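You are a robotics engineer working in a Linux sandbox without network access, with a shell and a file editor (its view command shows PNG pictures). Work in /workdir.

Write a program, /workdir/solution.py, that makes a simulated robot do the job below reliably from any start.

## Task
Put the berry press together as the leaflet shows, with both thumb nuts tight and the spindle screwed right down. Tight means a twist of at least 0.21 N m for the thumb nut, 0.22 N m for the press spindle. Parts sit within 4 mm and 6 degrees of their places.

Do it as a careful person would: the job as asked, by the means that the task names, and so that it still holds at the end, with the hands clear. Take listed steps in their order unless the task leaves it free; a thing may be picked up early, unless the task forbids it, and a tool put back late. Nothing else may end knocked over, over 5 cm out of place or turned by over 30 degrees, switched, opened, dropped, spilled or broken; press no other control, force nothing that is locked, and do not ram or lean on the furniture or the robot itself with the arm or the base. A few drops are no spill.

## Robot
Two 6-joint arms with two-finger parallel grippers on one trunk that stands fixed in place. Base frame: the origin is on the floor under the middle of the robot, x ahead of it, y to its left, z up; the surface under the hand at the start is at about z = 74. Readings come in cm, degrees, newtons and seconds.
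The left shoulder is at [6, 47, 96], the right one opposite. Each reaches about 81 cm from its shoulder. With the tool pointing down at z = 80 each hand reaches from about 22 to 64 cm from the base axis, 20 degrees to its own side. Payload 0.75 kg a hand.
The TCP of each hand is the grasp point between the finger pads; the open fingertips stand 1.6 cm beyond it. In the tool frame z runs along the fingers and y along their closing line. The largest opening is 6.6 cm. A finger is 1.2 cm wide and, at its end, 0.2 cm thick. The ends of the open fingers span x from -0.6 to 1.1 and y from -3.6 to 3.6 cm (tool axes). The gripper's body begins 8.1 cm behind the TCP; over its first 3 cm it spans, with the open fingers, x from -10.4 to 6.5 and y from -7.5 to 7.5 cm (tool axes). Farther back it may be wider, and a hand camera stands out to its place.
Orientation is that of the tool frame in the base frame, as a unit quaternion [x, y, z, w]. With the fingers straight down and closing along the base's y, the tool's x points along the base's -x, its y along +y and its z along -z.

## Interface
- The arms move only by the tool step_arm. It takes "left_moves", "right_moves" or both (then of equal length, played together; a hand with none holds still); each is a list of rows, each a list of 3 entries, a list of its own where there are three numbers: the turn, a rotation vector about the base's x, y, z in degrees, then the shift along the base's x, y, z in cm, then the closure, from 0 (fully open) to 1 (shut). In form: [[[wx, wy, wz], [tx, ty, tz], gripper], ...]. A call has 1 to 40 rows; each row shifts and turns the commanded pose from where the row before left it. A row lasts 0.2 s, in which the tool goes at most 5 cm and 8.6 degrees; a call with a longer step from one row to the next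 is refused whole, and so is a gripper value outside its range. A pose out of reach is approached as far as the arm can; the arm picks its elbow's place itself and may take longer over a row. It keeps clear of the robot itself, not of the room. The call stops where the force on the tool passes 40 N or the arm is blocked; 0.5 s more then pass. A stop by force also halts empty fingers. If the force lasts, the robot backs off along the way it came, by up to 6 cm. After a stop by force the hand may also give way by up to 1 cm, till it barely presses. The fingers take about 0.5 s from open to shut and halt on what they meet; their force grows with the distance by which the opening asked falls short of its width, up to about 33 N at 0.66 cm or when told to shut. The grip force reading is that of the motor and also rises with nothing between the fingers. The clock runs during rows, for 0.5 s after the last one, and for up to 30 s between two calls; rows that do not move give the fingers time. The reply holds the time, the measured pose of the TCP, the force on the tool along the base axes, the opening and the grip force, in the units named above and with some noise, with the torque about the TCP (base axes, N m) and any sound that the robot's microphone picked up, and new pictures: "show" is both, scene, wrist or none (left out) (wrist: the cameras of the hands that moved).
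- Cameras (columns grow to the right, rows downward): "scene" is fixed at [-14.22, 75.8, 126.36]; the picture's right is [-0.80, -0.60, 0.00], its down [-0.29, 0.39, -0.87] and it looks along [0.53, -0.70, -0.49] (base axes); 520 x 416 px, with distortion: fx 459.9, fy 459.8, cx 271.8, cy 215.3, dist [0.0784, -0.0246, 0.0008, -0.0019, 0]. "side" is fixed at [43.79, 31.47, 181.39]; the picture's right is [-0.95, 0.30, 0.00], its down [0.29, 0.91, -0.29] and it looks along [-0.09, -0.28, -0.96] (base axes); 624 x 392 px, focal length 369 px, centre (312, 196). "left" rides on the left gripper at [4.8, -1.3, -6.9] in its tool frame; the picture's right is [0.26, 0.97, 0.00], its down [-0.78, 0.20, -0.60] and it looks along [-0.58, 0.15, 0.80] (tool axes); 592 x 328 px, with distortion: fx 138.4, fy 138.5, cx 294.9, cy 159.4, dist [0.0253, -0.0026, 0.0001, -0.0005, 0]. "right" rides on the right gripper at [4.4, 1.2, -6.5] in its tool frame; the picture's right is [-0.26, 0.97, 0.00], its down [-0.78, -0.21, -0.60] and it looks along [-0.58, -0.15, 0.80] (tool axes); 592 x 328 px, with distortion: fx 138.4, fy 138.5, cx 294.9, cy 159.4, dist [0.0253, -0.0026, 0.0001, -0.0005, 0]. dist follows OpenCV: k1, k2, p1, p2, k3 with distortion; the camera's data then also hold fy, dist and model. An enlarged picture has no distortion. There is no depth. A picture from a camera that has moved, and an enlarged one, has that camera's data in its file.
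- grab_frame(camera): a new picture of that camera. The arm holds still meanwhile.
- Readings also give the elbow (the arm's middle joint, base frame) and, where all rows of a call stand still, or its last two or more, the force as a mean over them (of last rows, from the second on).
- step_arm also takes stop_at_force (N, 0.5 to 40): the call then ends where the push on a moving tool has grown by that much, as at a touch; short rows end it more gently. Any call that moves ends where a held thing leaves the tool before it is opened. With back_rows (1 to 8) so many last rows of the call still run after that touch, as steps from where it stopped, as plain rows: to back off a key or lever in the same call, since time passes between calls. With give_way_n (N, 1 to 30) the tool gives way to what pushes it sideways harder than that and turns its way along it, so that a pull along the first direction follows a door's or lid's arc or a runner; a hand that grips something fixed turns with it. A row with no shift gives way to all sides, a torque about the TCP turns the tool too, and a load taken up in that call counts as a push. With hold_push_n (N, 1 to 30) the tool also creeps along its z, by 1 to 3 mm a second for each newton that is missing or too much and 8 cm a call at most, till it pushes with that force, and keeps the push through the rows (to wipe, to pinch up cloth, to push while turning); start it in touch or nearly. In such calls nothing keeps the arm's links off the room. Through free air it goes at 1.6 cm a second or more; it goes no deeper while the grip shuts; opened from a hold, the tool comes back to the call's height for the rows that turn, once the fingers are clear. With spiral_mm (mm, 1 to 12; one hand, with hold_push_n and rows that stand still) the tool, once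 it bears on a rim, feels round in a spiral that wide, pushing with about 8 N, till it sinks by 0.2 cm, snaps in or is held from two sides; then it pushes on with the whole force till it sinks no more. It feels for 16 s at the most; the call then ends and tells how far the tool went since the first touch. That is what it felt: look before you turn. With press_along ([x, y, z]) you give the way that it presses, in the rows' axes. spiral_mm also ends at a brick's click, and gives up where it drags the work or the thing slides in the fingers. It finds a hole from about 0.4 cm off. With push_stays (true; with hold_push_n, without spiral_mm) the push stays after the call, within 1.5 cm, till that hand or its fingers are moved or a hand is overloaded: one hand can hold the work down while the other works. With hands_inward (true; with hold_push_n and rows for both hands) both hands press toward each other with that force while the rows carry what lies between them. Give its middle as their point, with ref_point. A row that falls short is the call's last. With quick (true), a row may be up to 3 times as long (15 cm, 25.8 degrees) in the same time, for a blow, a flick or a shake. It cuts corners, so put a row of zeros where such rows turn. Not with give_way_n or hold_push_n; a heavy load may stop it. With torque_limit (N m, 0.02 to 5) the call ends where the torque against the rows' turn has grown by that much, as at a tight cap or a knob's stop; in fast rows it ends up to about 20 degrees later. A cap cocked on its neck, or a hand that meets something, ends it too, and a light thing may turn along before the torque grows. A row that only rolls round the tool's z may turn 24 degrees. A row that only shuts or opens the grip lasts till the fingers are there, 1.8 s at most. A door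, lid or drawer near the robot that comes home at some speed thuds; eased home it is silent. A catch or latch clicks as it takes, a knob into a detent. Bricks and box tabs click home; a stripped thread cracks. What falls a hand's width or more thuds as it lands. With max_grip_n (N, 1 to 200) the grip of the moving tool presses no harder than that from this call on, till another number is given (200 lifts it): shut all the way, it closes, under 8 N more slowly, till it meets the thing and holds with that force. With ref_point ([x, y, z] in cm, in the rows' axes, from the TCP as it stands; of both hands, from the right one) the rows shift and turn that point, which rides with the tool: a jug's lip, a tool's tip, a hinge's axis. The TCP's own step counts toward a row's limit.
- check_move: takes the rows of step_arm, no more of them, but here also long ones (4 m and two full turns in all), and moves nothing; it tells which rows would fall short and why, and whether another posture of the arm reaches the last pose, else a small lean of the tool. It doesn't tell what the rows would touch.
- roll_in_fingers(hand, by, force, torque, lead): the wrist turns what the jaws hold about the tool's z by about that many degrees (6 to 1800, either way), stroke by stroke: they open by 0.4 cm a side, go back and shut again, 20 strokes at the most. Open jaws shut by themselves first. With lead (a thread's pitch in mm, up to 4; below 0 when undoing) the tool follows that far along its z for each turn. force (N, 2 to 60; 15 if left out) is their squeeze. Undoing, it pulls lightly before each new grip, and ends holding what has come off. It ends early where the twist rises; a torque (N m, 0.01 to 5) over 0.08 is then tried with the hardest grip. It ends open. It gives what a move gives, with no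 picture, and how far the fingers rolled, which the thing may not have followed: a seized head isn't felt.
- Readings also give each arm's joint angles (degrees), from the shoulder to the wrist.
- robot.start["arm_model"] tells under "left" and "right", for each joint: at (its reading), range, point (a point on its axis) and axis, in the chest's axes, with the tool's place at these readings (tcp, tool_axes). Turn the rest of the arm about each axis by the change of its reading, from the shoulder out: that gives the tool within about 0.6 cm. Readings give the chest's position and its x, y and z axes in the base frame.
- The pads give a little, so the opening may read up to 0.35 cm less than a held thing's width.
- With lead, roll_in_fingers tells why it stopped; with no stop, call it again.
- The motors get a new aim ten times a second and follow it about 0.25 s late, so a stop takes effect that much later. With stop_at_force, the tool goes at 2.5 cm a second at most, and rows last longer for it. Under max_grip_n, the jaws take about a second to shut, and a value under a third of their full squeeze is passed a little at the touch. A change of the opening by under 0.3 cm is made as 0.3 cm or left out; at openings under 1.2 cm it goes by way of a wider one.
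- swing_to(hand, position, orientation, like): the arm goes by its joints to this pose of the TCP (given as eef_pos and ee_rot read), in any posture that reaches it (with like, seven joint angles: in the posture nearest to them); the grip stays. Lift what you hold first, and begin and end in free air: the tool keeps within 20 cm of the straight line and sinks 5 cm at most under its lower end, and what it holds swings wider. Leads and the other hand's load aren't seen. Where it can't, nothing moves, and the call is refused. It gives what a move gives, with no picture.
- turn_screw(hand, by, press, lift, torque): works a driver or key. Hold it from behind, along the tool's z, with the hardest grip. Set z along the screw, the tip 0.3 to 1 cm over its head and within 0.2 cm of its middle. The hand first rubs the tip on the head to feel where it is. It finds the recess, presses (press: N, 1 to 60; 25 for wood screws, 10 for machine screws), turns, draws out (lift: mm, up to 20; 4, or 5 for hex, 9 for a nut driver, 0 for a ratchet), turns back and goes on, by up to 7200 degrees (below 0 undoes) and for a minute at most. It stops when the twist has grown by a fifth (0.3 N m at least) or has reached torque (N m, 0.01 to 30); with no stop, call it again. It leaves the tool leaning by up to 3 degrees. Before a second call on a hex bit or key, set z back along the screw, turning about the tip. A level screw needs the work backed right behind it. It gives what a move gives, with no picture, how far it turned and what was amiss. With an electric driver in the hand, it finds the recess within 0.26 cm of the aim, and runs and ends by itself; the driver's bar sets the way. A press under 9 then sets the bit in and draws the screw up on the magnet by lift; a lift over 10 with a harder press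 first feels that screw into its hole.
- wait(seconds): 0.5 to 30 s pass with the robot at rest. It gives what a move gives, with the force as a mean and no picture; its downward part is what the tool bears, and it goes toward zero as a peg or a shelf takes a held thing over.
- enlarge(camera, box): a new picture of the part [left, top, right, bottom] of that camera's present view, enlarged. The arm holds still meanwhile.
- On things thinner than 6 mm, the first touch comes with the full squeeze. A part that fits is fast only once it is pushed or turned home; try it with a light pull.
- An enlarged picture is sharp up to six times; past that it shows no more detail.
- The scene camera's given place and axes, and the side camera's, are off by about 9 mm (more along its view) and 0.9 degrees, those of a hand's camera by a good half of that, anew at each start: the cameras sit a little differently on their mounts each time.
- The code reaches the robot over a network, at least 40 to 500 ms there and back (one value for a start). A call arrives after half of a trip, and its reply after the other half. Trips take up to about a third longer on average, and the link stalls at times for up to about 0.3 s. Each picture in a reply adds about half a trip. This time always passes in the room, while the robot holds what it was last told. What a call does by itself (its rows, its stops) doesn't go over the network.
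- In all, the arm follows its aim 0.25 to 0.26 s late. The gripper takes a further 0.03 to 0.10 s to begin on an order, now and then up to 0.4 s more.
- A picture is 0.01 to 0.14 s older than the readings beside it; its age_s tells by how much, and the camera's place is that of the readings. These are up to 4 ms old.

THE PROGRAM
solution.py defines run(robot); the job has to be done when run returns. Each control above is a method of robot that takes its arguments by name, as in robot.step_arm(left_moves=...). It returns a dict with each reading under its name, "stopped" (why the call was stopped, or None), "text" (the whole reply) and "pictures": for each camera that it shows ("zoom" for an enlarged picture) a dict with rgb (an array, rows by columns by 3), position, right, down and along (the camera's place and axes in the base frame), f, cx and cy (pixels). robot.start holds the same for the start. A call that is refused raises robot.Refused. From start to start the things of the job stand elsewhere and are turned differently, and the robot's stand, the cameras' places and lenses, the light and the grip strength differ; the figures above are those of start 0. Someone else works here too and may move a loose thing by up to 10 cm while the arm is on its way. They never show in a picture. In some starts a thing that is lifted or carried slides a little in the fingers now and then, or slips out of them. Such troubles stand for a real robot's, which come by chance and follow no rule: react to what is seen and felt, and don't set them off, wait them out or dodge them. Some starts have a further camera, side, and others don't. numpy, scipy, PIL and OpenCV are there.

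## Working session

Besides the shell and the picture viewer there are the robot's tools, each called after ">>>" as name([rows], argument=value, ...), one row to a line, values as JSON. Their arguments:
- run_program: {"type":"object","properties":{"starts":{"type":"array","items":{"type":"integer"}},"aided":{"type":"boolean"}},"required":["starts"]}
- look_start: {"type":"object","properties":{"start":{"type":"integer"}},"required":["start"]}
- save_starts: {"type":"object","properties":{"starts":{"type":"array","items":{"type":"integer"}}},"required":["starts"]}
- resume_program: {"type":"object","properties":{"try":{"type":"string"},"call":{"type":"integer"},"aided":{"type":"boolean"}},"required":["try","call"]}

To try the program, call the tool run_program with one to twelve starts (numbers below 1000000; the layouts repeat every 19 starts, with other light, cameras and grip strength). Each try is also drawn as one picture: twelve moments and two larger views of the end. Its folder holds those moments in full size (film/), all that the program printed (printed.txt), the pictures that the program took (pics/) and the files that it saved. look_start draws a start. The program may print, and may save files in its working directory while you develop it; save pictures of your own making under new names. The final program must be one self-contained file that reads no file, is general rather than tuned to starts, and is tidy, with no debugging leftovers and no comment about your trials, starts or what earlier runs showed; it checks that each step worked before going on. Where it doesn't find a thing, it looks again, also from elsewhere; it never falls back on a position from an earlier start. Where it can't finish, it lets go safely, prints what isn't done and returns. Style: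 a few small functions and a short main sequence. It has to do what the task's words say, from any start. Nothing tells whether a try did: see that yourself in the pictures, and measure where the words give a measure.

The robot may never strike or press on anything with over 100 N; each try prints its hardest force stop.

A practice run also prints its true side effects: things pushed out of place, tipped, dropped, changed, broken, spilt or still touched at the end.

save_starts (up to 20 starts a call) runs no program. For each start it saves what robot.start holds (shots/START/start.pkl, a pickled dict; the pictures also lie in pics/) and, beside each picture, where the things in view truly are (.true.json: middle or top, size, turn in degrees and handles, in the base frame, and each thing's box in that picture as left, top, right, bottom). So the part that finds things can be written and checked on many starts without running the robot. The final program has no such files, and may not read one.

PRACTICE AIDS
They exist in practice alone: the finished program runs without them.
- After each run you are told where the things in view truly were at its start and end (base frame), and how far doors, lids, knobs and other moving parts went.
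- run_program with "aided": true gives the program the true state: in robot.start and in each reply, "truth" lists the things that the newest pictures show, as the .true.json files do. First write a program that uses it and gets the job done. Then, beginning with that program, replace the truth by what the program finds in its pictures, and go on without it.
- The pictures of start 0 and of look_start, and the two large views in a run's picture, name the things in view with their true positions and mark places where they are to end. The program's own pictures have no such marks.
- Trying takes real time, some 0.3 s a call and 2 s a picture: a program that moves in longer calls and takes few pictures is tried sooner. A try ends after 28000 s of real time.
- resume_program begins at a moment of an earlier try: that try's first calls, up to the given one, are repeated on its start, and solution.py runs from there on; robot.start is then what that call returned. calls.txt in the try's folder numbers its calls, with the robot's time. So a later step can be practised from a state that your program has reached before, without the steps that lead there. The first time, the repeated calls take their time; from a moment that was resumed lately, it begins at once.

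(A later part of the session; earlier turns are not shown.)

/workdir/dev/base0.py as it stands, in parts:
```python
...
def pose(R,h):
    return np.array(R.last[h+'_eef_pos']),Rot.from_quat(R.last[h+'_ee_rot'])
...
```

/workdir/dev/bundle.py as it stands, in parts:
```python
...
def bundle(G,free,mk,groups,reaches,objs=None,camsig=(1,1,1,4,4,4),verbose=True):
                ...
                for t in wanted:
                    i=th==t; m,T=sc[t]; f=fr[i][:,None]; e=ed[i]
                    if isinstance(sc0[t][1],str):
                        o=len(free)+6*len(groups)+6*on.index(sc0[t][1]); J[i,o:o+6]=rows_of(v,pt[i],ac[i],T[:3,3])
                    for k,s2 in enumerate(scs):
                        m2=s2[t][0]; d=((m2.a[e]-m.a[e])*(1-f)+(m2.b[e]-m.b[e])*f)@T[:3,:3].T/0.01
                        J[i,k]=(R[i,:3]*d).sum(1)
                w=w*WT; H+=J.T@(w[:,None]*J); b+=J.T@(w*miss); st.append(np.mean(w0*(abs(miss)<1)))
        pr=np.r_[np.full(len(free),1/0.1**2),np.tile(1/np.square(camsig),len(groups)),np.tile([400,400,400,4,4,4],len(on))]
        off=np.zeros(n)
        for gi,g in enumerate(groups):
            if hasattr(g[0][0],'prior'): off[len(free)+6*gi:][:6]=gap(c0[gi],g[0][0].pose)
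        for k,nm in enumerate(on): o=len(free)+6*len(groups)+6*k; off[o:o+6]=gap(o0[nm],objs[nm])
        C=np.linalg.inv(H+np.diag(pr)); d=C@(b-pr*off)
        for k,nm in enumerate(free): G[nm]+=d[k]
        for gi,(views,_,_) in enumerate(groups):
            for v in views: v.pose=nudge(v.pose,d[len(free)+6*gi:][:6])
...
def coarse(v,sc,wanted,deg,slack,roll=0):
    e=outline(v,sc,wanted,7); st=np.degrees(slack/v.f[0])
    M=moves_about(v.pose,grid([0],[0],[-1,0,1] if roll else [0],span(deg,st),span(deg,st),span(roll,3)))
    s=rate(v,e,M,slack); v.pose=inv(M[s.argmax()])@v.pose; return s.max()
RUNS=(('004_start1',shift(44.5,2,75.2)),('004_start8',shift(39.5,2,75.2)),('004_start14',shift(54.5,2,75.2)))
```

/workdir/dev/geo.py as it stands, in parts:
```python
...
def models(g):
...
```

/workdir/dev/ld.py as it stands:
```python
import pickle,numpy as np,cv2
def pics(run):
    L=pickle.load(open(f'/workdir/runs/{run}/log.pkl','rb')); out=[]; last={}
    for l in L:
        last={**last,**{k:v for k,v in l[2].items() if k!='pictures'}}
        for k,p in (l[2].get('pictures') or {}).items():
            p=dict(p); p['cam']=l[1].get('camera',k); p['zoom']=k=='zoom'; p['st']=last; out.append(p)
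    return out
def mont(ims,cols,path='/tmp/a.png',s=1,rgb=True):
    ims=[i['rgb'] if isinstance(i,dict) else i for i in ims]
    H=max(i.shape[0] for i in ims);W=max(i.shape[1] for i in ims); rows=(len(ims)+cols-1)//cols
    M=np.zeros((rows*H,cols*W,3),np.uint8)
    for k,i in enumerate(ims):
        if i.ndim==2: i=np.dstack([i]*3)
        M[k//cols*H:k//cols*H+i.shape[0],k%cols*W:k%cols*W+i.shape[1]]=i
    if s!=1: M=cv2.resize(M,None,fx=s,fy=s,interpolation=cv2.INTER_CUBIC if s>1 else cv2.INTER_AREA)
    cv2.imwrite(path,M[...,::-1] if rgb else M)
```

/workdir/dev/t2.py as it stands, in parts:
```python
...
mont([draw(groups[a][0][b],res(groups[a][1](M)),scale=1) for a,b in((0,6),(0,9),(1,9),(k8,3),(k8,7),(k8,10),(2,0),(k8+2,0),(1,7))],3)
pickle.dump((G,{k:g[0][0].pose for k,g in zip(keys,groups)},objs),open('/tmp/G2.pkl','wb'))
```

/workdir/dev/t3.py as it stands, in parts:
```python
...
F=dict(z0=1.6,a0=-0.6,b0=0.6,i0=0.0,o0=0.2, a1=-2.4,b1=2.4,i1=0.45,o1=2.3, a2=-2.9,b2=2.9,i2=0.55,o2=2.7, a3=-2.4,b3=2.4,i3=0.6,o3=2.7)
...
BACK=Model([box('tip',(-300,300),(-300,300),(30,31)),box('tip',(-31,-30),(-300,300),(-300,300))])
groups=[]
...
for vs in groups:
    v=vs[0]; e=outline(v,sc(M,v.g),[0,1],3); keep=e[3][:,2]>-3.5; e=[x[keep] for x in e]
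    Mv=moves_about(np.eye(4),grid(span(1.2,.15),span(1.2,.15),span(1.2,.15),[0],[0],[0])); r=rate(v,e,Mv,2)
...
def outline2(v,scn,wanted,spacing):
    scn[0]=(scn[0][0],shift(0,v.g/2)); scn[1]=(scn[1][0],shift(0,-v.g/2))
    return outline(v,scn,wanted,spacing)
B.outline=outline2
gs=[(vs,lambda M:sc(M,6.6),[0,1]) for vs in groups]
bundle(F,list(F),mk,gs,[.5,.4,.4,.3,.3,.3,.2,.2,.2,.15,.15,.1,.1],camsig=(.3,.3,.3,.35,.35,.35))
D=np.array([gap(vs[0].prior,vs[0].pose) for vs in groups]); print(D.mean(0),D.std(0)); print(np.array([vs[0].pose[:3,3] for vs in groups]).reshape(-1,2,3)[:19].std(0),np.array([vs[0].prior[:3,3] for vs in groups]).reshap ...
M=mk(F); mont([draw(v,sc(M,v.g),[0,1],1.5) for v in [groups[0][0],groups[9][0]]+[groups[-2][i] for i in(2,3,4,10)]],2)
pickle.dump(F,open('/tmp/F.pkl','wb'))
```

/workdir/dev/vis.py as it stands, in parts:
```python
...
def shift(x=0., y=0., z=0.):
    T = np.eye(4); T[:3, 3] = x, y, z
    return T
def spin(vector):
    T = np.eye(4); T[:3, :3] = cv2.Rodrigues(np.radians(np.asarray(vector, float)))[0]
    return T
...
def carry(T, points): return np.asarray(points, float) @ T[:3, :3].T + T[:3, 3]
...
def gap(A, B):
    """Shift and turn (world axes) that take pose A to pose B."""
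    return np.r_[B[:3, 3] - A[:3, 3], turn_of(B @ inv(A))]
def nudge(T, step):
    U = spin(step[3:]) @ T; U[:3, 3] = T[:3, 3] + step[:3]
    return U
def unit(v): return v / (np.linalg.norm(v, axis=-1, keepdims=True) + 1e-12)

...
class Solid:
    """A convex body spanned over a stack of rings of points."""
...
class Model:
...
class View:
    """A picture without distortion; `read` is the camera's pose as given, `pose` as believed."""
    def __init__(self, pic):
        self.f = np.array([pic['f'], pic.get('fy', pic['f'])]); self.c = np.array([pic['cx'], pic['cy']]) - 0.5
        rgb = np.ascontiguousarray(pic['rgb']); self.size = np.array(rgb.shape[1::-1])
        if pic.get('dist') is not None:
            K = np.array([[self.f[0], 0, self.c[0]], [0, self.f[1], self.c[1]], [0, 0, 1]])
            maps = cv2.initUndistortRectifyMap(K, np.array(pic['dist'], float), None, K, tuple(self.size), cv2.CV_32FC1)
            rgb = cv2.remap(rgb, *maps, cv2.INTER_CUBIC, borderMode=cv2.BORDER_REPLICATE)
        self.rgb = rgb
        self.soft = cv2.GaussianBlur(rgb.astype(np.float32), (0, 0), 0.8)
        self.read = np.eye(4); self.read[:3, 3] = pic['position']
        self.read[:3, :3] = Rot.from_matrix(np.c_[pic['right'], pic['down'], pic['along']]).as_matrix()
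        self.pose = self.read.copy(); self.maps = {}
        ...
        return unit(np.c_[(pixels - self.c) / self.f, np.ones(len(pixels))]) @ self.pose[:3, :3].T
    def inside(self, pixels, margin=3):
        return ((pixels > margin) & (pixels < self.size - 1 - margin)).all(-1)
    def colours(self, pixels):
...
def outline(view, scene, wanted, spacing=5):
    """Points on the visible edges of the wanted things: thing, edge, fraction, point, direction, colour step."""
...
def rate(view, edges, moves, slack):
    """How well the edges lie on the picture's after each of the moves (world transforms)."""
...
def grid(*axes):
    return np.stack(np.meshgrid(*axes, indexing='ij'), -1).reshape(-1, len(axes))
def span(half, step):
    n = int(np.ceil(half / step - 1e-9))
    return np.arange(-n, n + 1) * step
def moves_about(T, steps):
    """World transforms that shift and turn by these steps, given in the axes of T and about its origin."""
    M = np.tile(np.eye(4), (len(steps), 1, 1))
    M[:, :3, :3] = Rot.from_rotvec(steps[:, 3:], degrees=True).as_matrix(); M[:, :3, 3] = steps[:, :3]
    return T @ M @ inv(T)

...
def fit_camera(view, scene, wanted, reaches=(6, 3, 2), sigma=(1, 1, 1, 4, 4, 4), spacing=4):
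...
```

View /tmp/a.png

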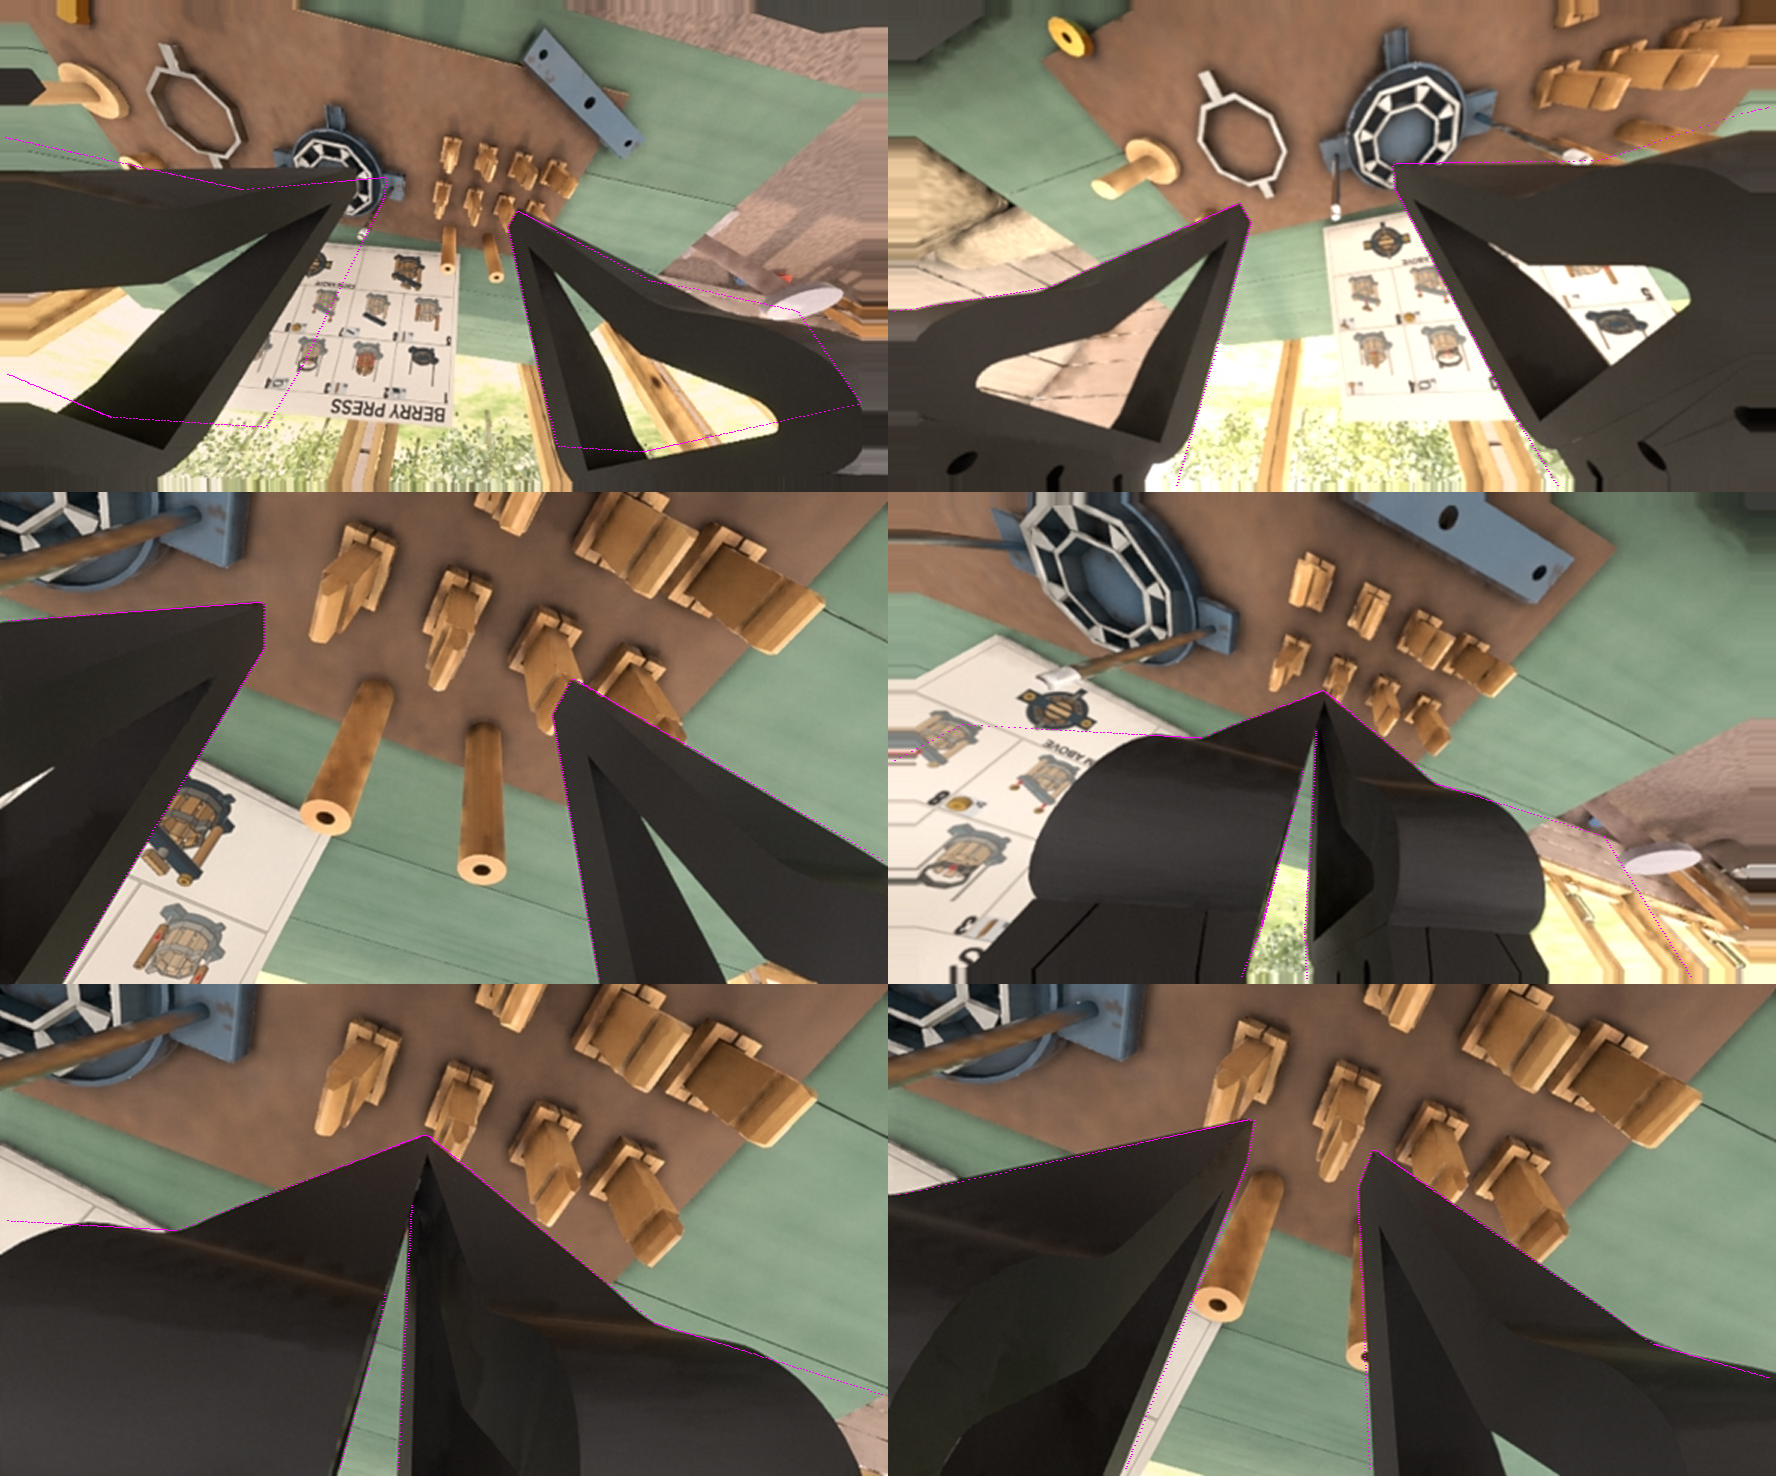

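```bash
cd /workdir/dev; python3 - <<'E'
s=open('vis.py').read()
s=s.replace("""        if pic.get('dist') is not None:""","""        valid = np.ones(rgb.shape[:2], np.uint8)
        if pic.get('dist') is not None:""")
s=s.replace("""        self.rgb = rgb
""","""            valid = cv2.remap(valid, *maps, cv2.INTER_NEAREST)
        self.rgb, self.valid = rgb, cv2.erode(np.pad(valid, 1), np.ones((7, 7)))
""")
s=s.replace("""    def inside(self, pixels, margin=3):
        return ((pixels > margin) & (pixels < self.size - 1 - margin)).all(-1)""","""    def inside(self, pixels):
        u, v = np.clip(pixels + 1.5, 0, self.size + 1).astype(int).T
        return self.valid[v, u] > 0""")
open('vis.py','w').write(s)
s=open('bundle.py').read()
s=s.replace("1/0.1**2","1/0.5**2")
open('bundle.py','w').write(s)
s=open('t3.py').read()
a=s.index('F=dict'); b=s.index('BACK=')
s=s[:a]+'''F=dict(z0=1.6,xc=0.35,w0=0.5,i0=-0.03,o0=0.08, w1=2.0,i1=0.44,o1=2.2)
def mk(F):
    Z=[F['z0'],-3.5]
    out={}
    for s in(1,-1):
        R=[[(F['xc']-F[f'w{k}'],s*F[f'i{k}'],z),(F['xc']+F[f'w{k}'],s*F[f'i{k}'],z),(F['xc']+F[f'w{k}'],s*F[f'o{k}'],z),(F['xc']-F[f'w{k}'],s*F[f'o{k}'],z)] for k,z in enumerate(Z)]
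        out[s]=Model([Solid('dark',R[:2])])
    out[0]=BACK
    return out
'''+s[b:]
s=s.replace("    return outline(v,scn,wanted,spacing)","    e=outline(v,scn,wanted,2.5); k=e[3][:,2]>-2.8; return [x[k] for x in e]")
s=s.replace("keep=e[3][:,2]>-3.5","keep=e[3][:,2]>-3").replace("[.5,.4,.4,.3,.3,.3,.2,.2,.2,.15,.15,.1,.1]","[.5,.4,.4,.3,.3,.3,.2,.2,.2,.15,.15,.1,.1,.1,.1]")
s=s.replace("M=mk(F); mont(","print(D[[0,1,2,3,-2,16,-1,7]]); M=mk(F); mont(").replace("[groups[0][0],groups[9][0]]+[groups[-2][i] for i in(2,3,4,10)]],2","[groups[0][0],groups[-2][10]]],2")
open('t3.py','w').write(s)
E
export OMP_NUM_THREADS=1; python3 t3.py
cat > kin.py <<'E'
from vis import *
class Chain:
    def __init__(s,st,h):
        m=st['arm_model'][h]; k=[0,1,3,4,5,6]
        s.at=np.array(m['at'])[k]; s.range=np.array(m['range'])[k]; s.point=np.array(m['point'])[k]+[0,0,96]; s.axis=unit(np.array(m['axis'])[k])
        s.tool=np.eye(4); s.tool[:3,:3]=Rot.from_matrix(np.array(m['tool_axes']).T).as_matrix(); s.tool[:3,3]=np.array(m['tcp'])+[0,0,96]
    def fk(s,q,jac=False):
        T=np.eye(4); A=[];Pt=[]
        for a,p,d in zip(s.axis,s.point,q-s.at):
            A.append(T[:3,:3]@a); Pt.append(carry(T,p)); S=spin(a*d); S[:3,3]=p-S[:3,:3]@p; T=T@S
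        T=T@s.tool
        if not jac: return T
        A=np.array(A); return T,np.vstack([np.radians(np.cross(A,T[:3,3]-np.array(Pt))).T,A.T])
    def ik(s,T,q):
        q=np.array(q,float)
        for i in range(30):
            U,J=s.fk(q,True); e=gap(U,T)
            if np.abs(e).max()<1e-4: break
            q+=np.clip(np.linalg.solve(J.T@J+1e-5*np.eye(6),J.T@e),-15,15)
        return q
def toolpose(st,h):
    T=np.eye(4); T[:3,:3]=Rot.from_quat(st[h+'_ee_rot']).as_matrix(); T[:3,3]=st[h+'_eef_pos']; return T
E
cat > t4.py <<'E'
from kin import *; import pickle
np.set_printoptions(precision=2,suppress=True,linewidth=200)
L=pickle.load(open('../runs/006_start8/log.pkl','rb')); st=L[0][2]; h='left'; C=Chain(st,h)
print(C.fk(np.zeros(6),True)[0]); 
cmd=toolpose(st,h); out=[]
for l in L[1:]:
    if l[0] not in('step_arm','wait'): continue
    for w,d,g in l[1].get(h+'_moves',[]): cmd=nudge(cmd,np.r_[d,w])
    r=l[2]; q=np.array(r[h+'_joint angles'])[[0,1,3,4,5,6]]; T=toolpose(r,h); U,J=C.fk(q,True)
    qa=C.ik(T,q); qc=C.ik(cmd,q); Js=J.copy(); Js[:3]*=0.01*180/np.pi
    tau=Js.T@np.r_[r[h+'_contact_force'],r[h+'_ft_torque']]
    out.append((l[0],gap(U,T),qc-qa,tau,qa))
print('fk err',np.abs([o[1] for o in out]).max(0))
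for k,o in enumerate(out):
    if k<15 and k%2 or 14<=k<30: print(o[0][:4],o[4]-out[k-1][4],o[2],o[3])
E=np.array([o[2] for o in out[14:]]); Tq=np.array([o[3] for o in out[14:]])
for j in range(6):
    p=np.polyfit(Tq[:,j],E[:,j],1); print(j,p,np.std(E[:,j]-np.polyval(p,Tq[:,j])).round(3),np.percentile(E[:,j],[0,10,50,90,100]))
E
python3 t4.py
```

```text
0.5 0.333; 0.4 0.813; 0.4 0.869; 0.3 0.873; 0.3 0.873; 0.3 0.879; 0.2 0.88; 0.2 0.877; 0.2 0.878; 0.15 0.877; 0.15 0.872; 0.1 0.87; 0.1 0.867; 0.1 0.863; 0.1 0.863; 
z0=1.65? xc=0.27? w0=0.60? i0=0.08 o0=-0.03? w1=1.70 i1=0.25 o1=2.09?
[-0.    0.03  0.   -0.01 -0.07 -0.01] [0.39 0.34 0.38 0.2  0.12 0.24]
[[0.4  0.36 0.39]
 [0.33 0.3  0.34]] [[0.05 0.05 0.01]
 [0.09 0.04 0.1 ]]
[[-0.67  0.37  0.56  0.01 -0.17  0.07]
 [ 0.98  0.3  -0.4  -0.35  0.07  0.53]
 [ 0.01 -0.19  0.16  0.07 -0.13  0.18]
 [ 0.31 -0.04 -0.36 -0.15 -0.12  0.29]
 [-0.    0.57  0.36  0.59 -0.14 -0.15]
 [ 0.    0.51  0.38  0.13 -0.11 -0.29]
 [-0.3  -0.02  0.41 -0.55 -0.3  -0.31]
 [-0.34  0.04  0.45 -0.13 -0.06 -0.14]]
[[  1.     0.    -0.    11.95]
 [ -0.     1.     0.    47.  ]
 [  0.    -0.     1.   175.99]
 [  0.     0.     0.     1.  ]]
fk err [0.06 0.07 0.07 0.18 0.2  0.14]
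step [ 0.05 -0.02 -0.18  0.    0.09 -0.06] [-0.36 -0.42  0.45 -0.57 -0.51 -0.6 ] [ 0.09  0.62  0.53  0.01 -0.36  0.01]
step [ 0.22  2.41  0.42 -0.17 -4.15  0.65] [ 0.15  0.71  0.09 -0.15 -0.4  -0.01] [-0.04 -1.15 -1.05 -0.11  0.02 -0.05]
step [-0.02 -0.07  0.54 -0.05 -2.61  0.46] [-0.01  0.24  0.11 -0.08 -0.44  0.02] [-0.44 -0.98 -2.23 -0.21 -0.81 -0.03]
step [ 0.29 -0.07  2.51 -0.98 -5.    0.47] [ 0.64 -0.16  0.79 -1.19 -1.65  1.  ] [-0.25 -0.63 -1.56 -0.07 -0.56  0.02]
step [ 0.09 -0.04  0.78 -0.04 -2.25 -0.22] [ 0.7  -0.49  1.01 -1.14 -1.88  1.03] [ 0.01 -0.43 -1.91  0.07 -0.88  0.03]
step [-0.42  0.03  1.41  1.02 -3.94  0.26] [-0.21  0.76  0.16  0.21 -0.52 -0.34] [ 0.02 -1.17 -0.99 -0.06  0.08 -0.02]
step [-0.22 -0.11  0.29  0.54 -2.42  0.3 ] [-0.56  0.16  0.73  1.15 -1.57 -0.72] [ 0.56 -0.85 -1.66  0.15 -0.56 -0.05]
step [ -0.4   -2.32  -8.88   0.94  14.01 -80.2 ] [-0.06 -0.57 -0.57 -0.04  0.12 -0.29] [ 0.19  1.83  0.73  0.05 -0.69  0.05]
step [-1.43 -0.05 -1.09  1.51  0.44  1.52] [-0.16 -0.31 -0.57  0.26  0.04  0.14] [-0.16  1.43  0.84 -0.21 -0.39 -0.03]
wait [-0.03 -0.03 -0.06  0.09  0.02 -0.05] [-0.13 -0.29 -0.51  0.17  0.02  0.18] [-0.26  1.17 -0.03 -0.22 -0.79 -0.02]
wait [-0.03  0.06 -0.22 -0.    0.16 -0.02] [-0.09 -0.35 -0.29  0.18 -0.14  0.21] [ 0.14  0.85 -0.04 -0.02 -0.56 -0.01]
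wait [-0.08 -0.22 -0.11  0.11  0.09  0.02] [-0.01 -0.13 -0.19  0.06 -0.23  0.18] [ 0.37  0.88 -0.28  0.13 -0.72  0.01]
step [ 0.36  2.59 -3.15  0.11 -0.22 -1.6 ] [ 0.55  0.74 -0.5  -0.16 -0.39  0.19] [ 0.08  0.53  2.4  -0.09  1.59 -0.  ]
step [ 1.92  1.42 -1.37 -0.09 -0.07  1.93] [ 0.37  0.72 -0.66 -0.24 -0.2   0.42] [-0.32  0.46  2.74 -0.2   1.85 -0.03]
step [ 0.45  1.25 -1.73 -0.57  0.32  0.22] [ 0.17  0.85 -0.87 -0.12  0.28  0.2 ] [-0.22  0.6   2.73 -0.09  1.47 -0.01]
step [ 0.71  0.44 -1.08  0.03  0.3   0.38] [ 0.33  0.85 -0.87 -0.07  0.02  0.24] [ 0.19  0.45  2.91 -0.1   2.   -0.07]
step [-1.32  1.47 -3.39  0.75  0.29  0.45] [ 0.02  0.43 -0.47  0.06  0.18  0.16] [ 0.09  0.39  2.52 -0.11  1.55  0.02]
step [ 0.14 -0.02  0.07 -0.67  1.51 -0.09] [ 0.34 -0.31 -0.68 -0.19  0.48  0.04] [-0.14  1.36  0.78 -0.05 -0.31  0.  ]
step [-0.47  0.39 -3.51 -0.94  3.45 -1.88] [ 0.02  0.61 -0.69 -0.3   0.18 -0.16] [0.06 0.66 2.74 0.08 1.6  0.04]
step [  1.66   8.33 -13.08  -0.08   7.27  -1.65] [ 0.43  0.53 -0.79 -0.22  0.32 -0.1 ] [-0.21  0.85  2.93 -0.12  1.9  -0.  ]
step [ 4.25  0.16  4.19 -4.66 -2.79  5.21] [ 0.41  0.62  0.09 -0.37 -0.17  0.58] [-0.17 -1.34 -0.86 -0.02  0.19 -0.03]
step [-7.55 -0.97  1.37  5.39 -3.92 -5.36] [ 0.14 -0.82 -0.19 -0.03  0.11  0.16] [-0.1  -0.07 -3.34 -0.07 -2.52  0.01]
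wait [ 0.02 -0.12  0.11  0.03 -0.15  0.13] [ 0.12 -0.7  -0.3  -0.06  0.26  0.03] [ 0.18  0.11 -2.95  0.06 -2.3   0.01]
0 [-0.21  0.24] 0.186 [-0.26 -0.02  0.25  0.45  0.66]
1 [ 0.34 -0.21] 0.657 [-1.24 -0.92 -0.29  0.81  0.92]
2 [-0.11 -0.4 ] 0.234 [-1.26 -0.88 -0.36  0.11  0.4 ]
3 [-0.28 -0.14] 0.21 [-0.72 -0.37 -0.17  0.14  0.41]
4 [0.04 0.16] 0.266 [-0.62 -0.2   0.12  0.49  0.81]
5 [-2.95  0.07] 0.247 [-0.55 -0.26  0.06  0.41  0.58]
```

```bash
cd /workdir/dev; cat > t5.py <<'E'
from bundle import *; from geo import *; from kin import *
G,_,objs=pickle.load(open('/tmp/G2.pkl','rb')); M=models(G)
def finger(s,z1=-3.5):
    R=[[(0.3-w,s*i,z),(0.3+w,s*i,z),(0.3+w,s*o,z),(0.3-w,s*o,z)] for w,i,o,z in((0.6,0,0.04,1.65),(1.7,0.25,2.09,-3.5))]
    R2=[R[1],[(0.3-2.9,s*.4,-5),(3.2,s*.4,-5),(3.2,s*2.8,-5),(-2.6,s*2.8,-5)]]
    return Model([Solid('dark',R)]),Model([Solid('dark',R2)])
FP,FN=finger(1),finger(-1)
BACK=Model([box('tip',(-300,300),(-300,300),(30,31)),box('tip',(-31,-30),(-300,300),(-300,300))])
out={}
for run,O in RUNS:
    O=shift(0.5)@O; P=pics(run); st0=P[0]['st']
    things=[(M[''.join(c for c in k[len(run):] if c.isalpha())],T) for k,T in objs.items() if k.startswith(run) and k[len(run)].isalpha()]
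    for h in('right','left'):
        ps=[p for p in P[26:] if p['cam']==h]; v=View(ps[0]); given=inv(toolpose(ps[0]['st'],h))@v.read; v.pose=given.copy()
        sc=[(FP[0],shift(0,3.3)),(FN[0],shift(0,-3.3)),(BACK,np.eye(4))]
        e=outline(v,sc,[0,1],3); e=[x[e[3][:,2]>-3] for x in e]
        Mv=moves_about(np.eye(4),grid(span(1.2,.15),span(1.2,.15),span(1.2,.15),[0],[0],[0])); r=rate(v,e,Mv,2); v.pose=inv(Mv[r.argmax()])@v.pose
        q=fit_camera(v,sc,[0,1],(4,3,2,2),(.3,.3,.3,.3,.3,.3),2); mount=v.pose.copy(); print(run,h,'mount',gap(given,mount),round(q,2))
        D=None; rows=[]
        for a,b in zip(ps[::2],ps[1::2]):
            v=View(a); Tr=v.read@inv(given); v.pose=Tr@mount
            def scene(v):
                T=v.pose@inv(mount); return [(M['base'],O),(M['board'],O)]+things+[(m,T@shift(0,s*3.3)) for F,s in((FP,1),(FN,-1)) for m in F]
            W=list(range(2+len(things)))
            if D is None: coarse(v,scene(v),W,12,3,6); 
            else: v.pose=nudge(Tr,D)@mount; coarse(v,scene(v),W,4,2,3)
            for rr in(5,4,3,3,2,2): q=fit_camera(v,scene(v),W,(rr,))
            z=View(b); z.pose=v.pose@inv(v.read)@z.read; p0=z.pose.copy()
            for rr in(4,3,2): q2=fit_camera(z,scene(z),W,(rr,))
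            d=gap(Tr,v.pose@inv(mount)); 
            if q>0.4: D=d
            qq=np.array(a['st'][h+'_joint angles'])[[0,1,3,4,5,6]]
            if run=='004_start8': print(qq.round(),d,round(q,2),round(q2,2),gap(p0,z.pose))
            rows.append((Tr,v.pose@inv(mount),qq,q))
        out[run,h]=(st0,rows,mount)
pickle.dump(out,open('/tmp/cal.pkl','wb'))
E
export OMP_NUM_THREADS=1; python3 t5.py
```

```text
004_start1 right mount [ 0.3  -0.08 -0.21 -0.13 -0.06  0.22] 0.62
004_start1 left mount [-0.01 -0.19  0.39 -0.07 -0.06  0.15] 0.61
004_start8 right mount [ 0.03  0.22 -0.35 -0.16  0.06  0.16] 0.56
[ 57.  57.  13.  -1. 110.  56.] [-0.09  0.3   0.01  1.93  1.42  0.98] 0.53 0.69 [ 0.03  0.14  0.27  0.27 -0.3  -0.03]
[ 57.  57.  12.  -1. 110.  56.] [-0.05  0.4   0.15  2.2   1.22  1.05] 0.53 0.68 [-0.01  0.12  0.03 -0.11 -0.1  -0.01]
[58. 26. 69.  0. 84. 58.] [-0.29  0.16  0.01  2.14  1.27 -0.02] 0.47 0.66 [-0.04  0.11  0.07  0.03 -0.07  0.01]
[ 47.  49.  30.   0. 102.  47.] [-0.23  0.11  0.2   2.62  0.75  0.49] 0.59 0.68 [-0.01  0.1  -0.05 -0.12  0.05  0.09]
[ 48.  57.  14.   0. 109.  48.] [-0.13  0.29 -0.08  1.97  1.18  0.87] 0.6 0.66 [ 0.04  0.05  0.11  0.13 -0.17 -0.02]
[ 50.  57.  14.  -0. 109.  41.] [-0.08  0.2  -0.1   1.94  1.22  0.75] 0.57 0.71 [-0.07  0.15  0.14  0.04 -0.16  0.1 ]
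[ 52.  58.  13.   0. 109.  16.] [-0.08  0.29 -0.37  1.45  1.91  0.87] 0.52 0.68 [-0.08  0.03  0.1   0.07 -0.28  0.02]
[ 54.  57.  17.  -0. 107.  40.] [-0.25  0.2   0.09  2.32  1.15  0.76] 0.56 0.69 [-0.    0.09  0.03 -0.1  -0.06 -0.06]
[ 55.  57.  15.  -1. 108.  61.] [-0.17  0.23 -0.32  1.85  1.35  0.86] 0.57 0.71 [ 0.04  0.15  0.09  0.04 -0.1  -0.03]
[ 55.  58.  13.  -1. 109.  61.] [-0.14  0.4   0.2   2.22  0.9   0.9 ] 0.59 0.69 [ 0.05  0.07  0.02 -0.1   0.08  0.01]
[ 67.  39.  47. -19.  86.  66.] [-0.51  0.14 -0.38  1.4   1.72  0.89] 0.58 0.65 [ 0.09  0.05  0.23  0.19 -0.12 -0.06]
[ 60.  55.  13.  -9. 106.  58.] [-0.24  0.42  0.24  2.16  0.95  1.25] 0.58 0.66 [ 0.08  0.05 -0.09 -0.23  0.2   0.01]
[ 50.   5. 101.   0.  74.  50.] [-0.37  0.29  0.13  2.44  0.7  -0.59] 0.46 0.64 [ 0.05  0.   -0.03 -0.02  0.16  0.07]
[39. 22. 77.  0. 81. 39.] [-0.27  0.33  0.09  3.02  0.71  0.11] 0.53 0.62 [-0.02  0.03  0.09 -0.24 -0.12 -0.14]
004_start8 left mount [-0.03  0.54  0.56  0.13 -0.02 -0.23] 0.59
[54. 46. 37. -0. 98. 55.] [-0.71 -0.56  0.16 -4.77  2.09  4.71] 0.59 0.72 [-0.02  0.01  0.02  0.01 -0.1   0.02]
[ 55.  53.  13.  -0. 114.  55.] [-0.24 -1.14  1.71 -6.94  0.46  3.72] 0.6 0.71 [ 0.    0.02 -0.27  0.61  0.34 -0.08]
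[55. 20. 80.  0. 80. 55.] [-0.76 -0.84  0.23 -4.62  1.96  5.91] 0.6 0.69 [-0.05  0.    0.05  0.02 -0.04 -0.01]
[44. 37. 50.  0. 92. 44.] [-0.49 -0.61  0.38 -5.33  1.24  5.18] 0.61 0.7 [-0.04  0.08 -0.07  0.04 -0.1  -0.12]
[ 49.  57.  17.   0. 107.  49.] [-0.57 -1.45  1.55 -9.1  -6.55  4.92] 0.2 0.18 [ 0.15  0.49  0.44 -1.08  0.43 -0.49]
[ 55.  46.  34.  -0. 100. 100.] [-0.84 -0.58  0.2  -4.48  1.84  4.29] 0.57 0.62 [ 0.09  0.07  0.1  -0.18  0.07  0.19]
[ 55.  45.  37.  -0.  98. 145.] [-0.77 -0.47  0.24 -4.58  1.87  4.65] 0.63 0.65 [-0.06 -0.03  0.03 -0.    0.    0.03]
[55. 46. 36. -0. 98.  9.] [-1.39  0.49 -1.12 -2.89  3.34  5.18] 0.6 0.71 [-0.06 -0.05 -0.42  0.41  0.33 -0.24]
[ 54.  45.  36.   0.  99. -36.] [-0.73 -0.57  0.18 -5.04  2.59  4.54] 0.61 0.64 [-0.14 -0.07  0.08  0.22 -0.44  0.14]
[55. 46. 37. -0. 98. 55.] [-0.69 -0.55  0.24 -4.58  2.06  4.78] 0.59 0.72 [-0.03 -0.01  0.01 -0.12 -0.13  0.02]
[ 65.  29.  64. -19.  79.  67.] [-0.93 -0.56 -0.01 -5.44  2.94  4.37] 0.59 0.68 [-0.03 -0.01  0.01  0.01 -0.07  0.01]
[ 53.  54.  13.  -1. 110.  54.] [-0.18 -1.12  1.08 -6.13  1.1   3.64] 0.6 0.6 [-0.13  0.22 -0.12  0.41  0.19  0.  ]
[ 46.   0. 107.   0.  73.  46.] [-0.79 -0.93  0.2  -4.57  1.33  6.4 ] 0.6 0.66 [ 0.04  0.02  0.14 -0.19 -0.15 -0.  ]
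[35. 17. 84.  0. 79. 35.] [-0.43 -0.67  0.28 -5.37  0.17  5.89] 0.54 0.63 [ 0.01 -0.03  0.06  0.13 -0.01  0.07]
004_start14 right mount [ 0.18  0.22  0.33 -0.17  0.04  0.22] 0.57
004_start14 left mount [ 0.91 -0.05 -0.33  0.17  0.13 -0.17] 0.61
```

```bash
cd /workdir; ls; wc -l dev/*.py; ls /tmp/*.pkl; ls runs shots
```

```text
dev
pics
runs
shots
solution.py
start0
   34 dev/base0.py
   44 dev/bundle.py
   33 dev/geo.py
   22 dev/kin.py
   17 dev/ld.py
   22 dev/t1.py
   39 dev/t2.py
   46 dev/t3.py
   18 dev/t4.py
   36 dev/t5.py
  251 dev/vis.py
  562 total
/tmp/F.pkl
/tmp/G1.pkl
/tmp/G2.pkl
/tmp/cal.pkl
/tmp/poses.pkl
runs:
002_start3
003_start3
004_start1
004_start14
004_start8
005_start8
006_start8

shots:
0
1
10
11
12
13
14
15
16
17
18
2
3
4
5
6
7
8
9
```

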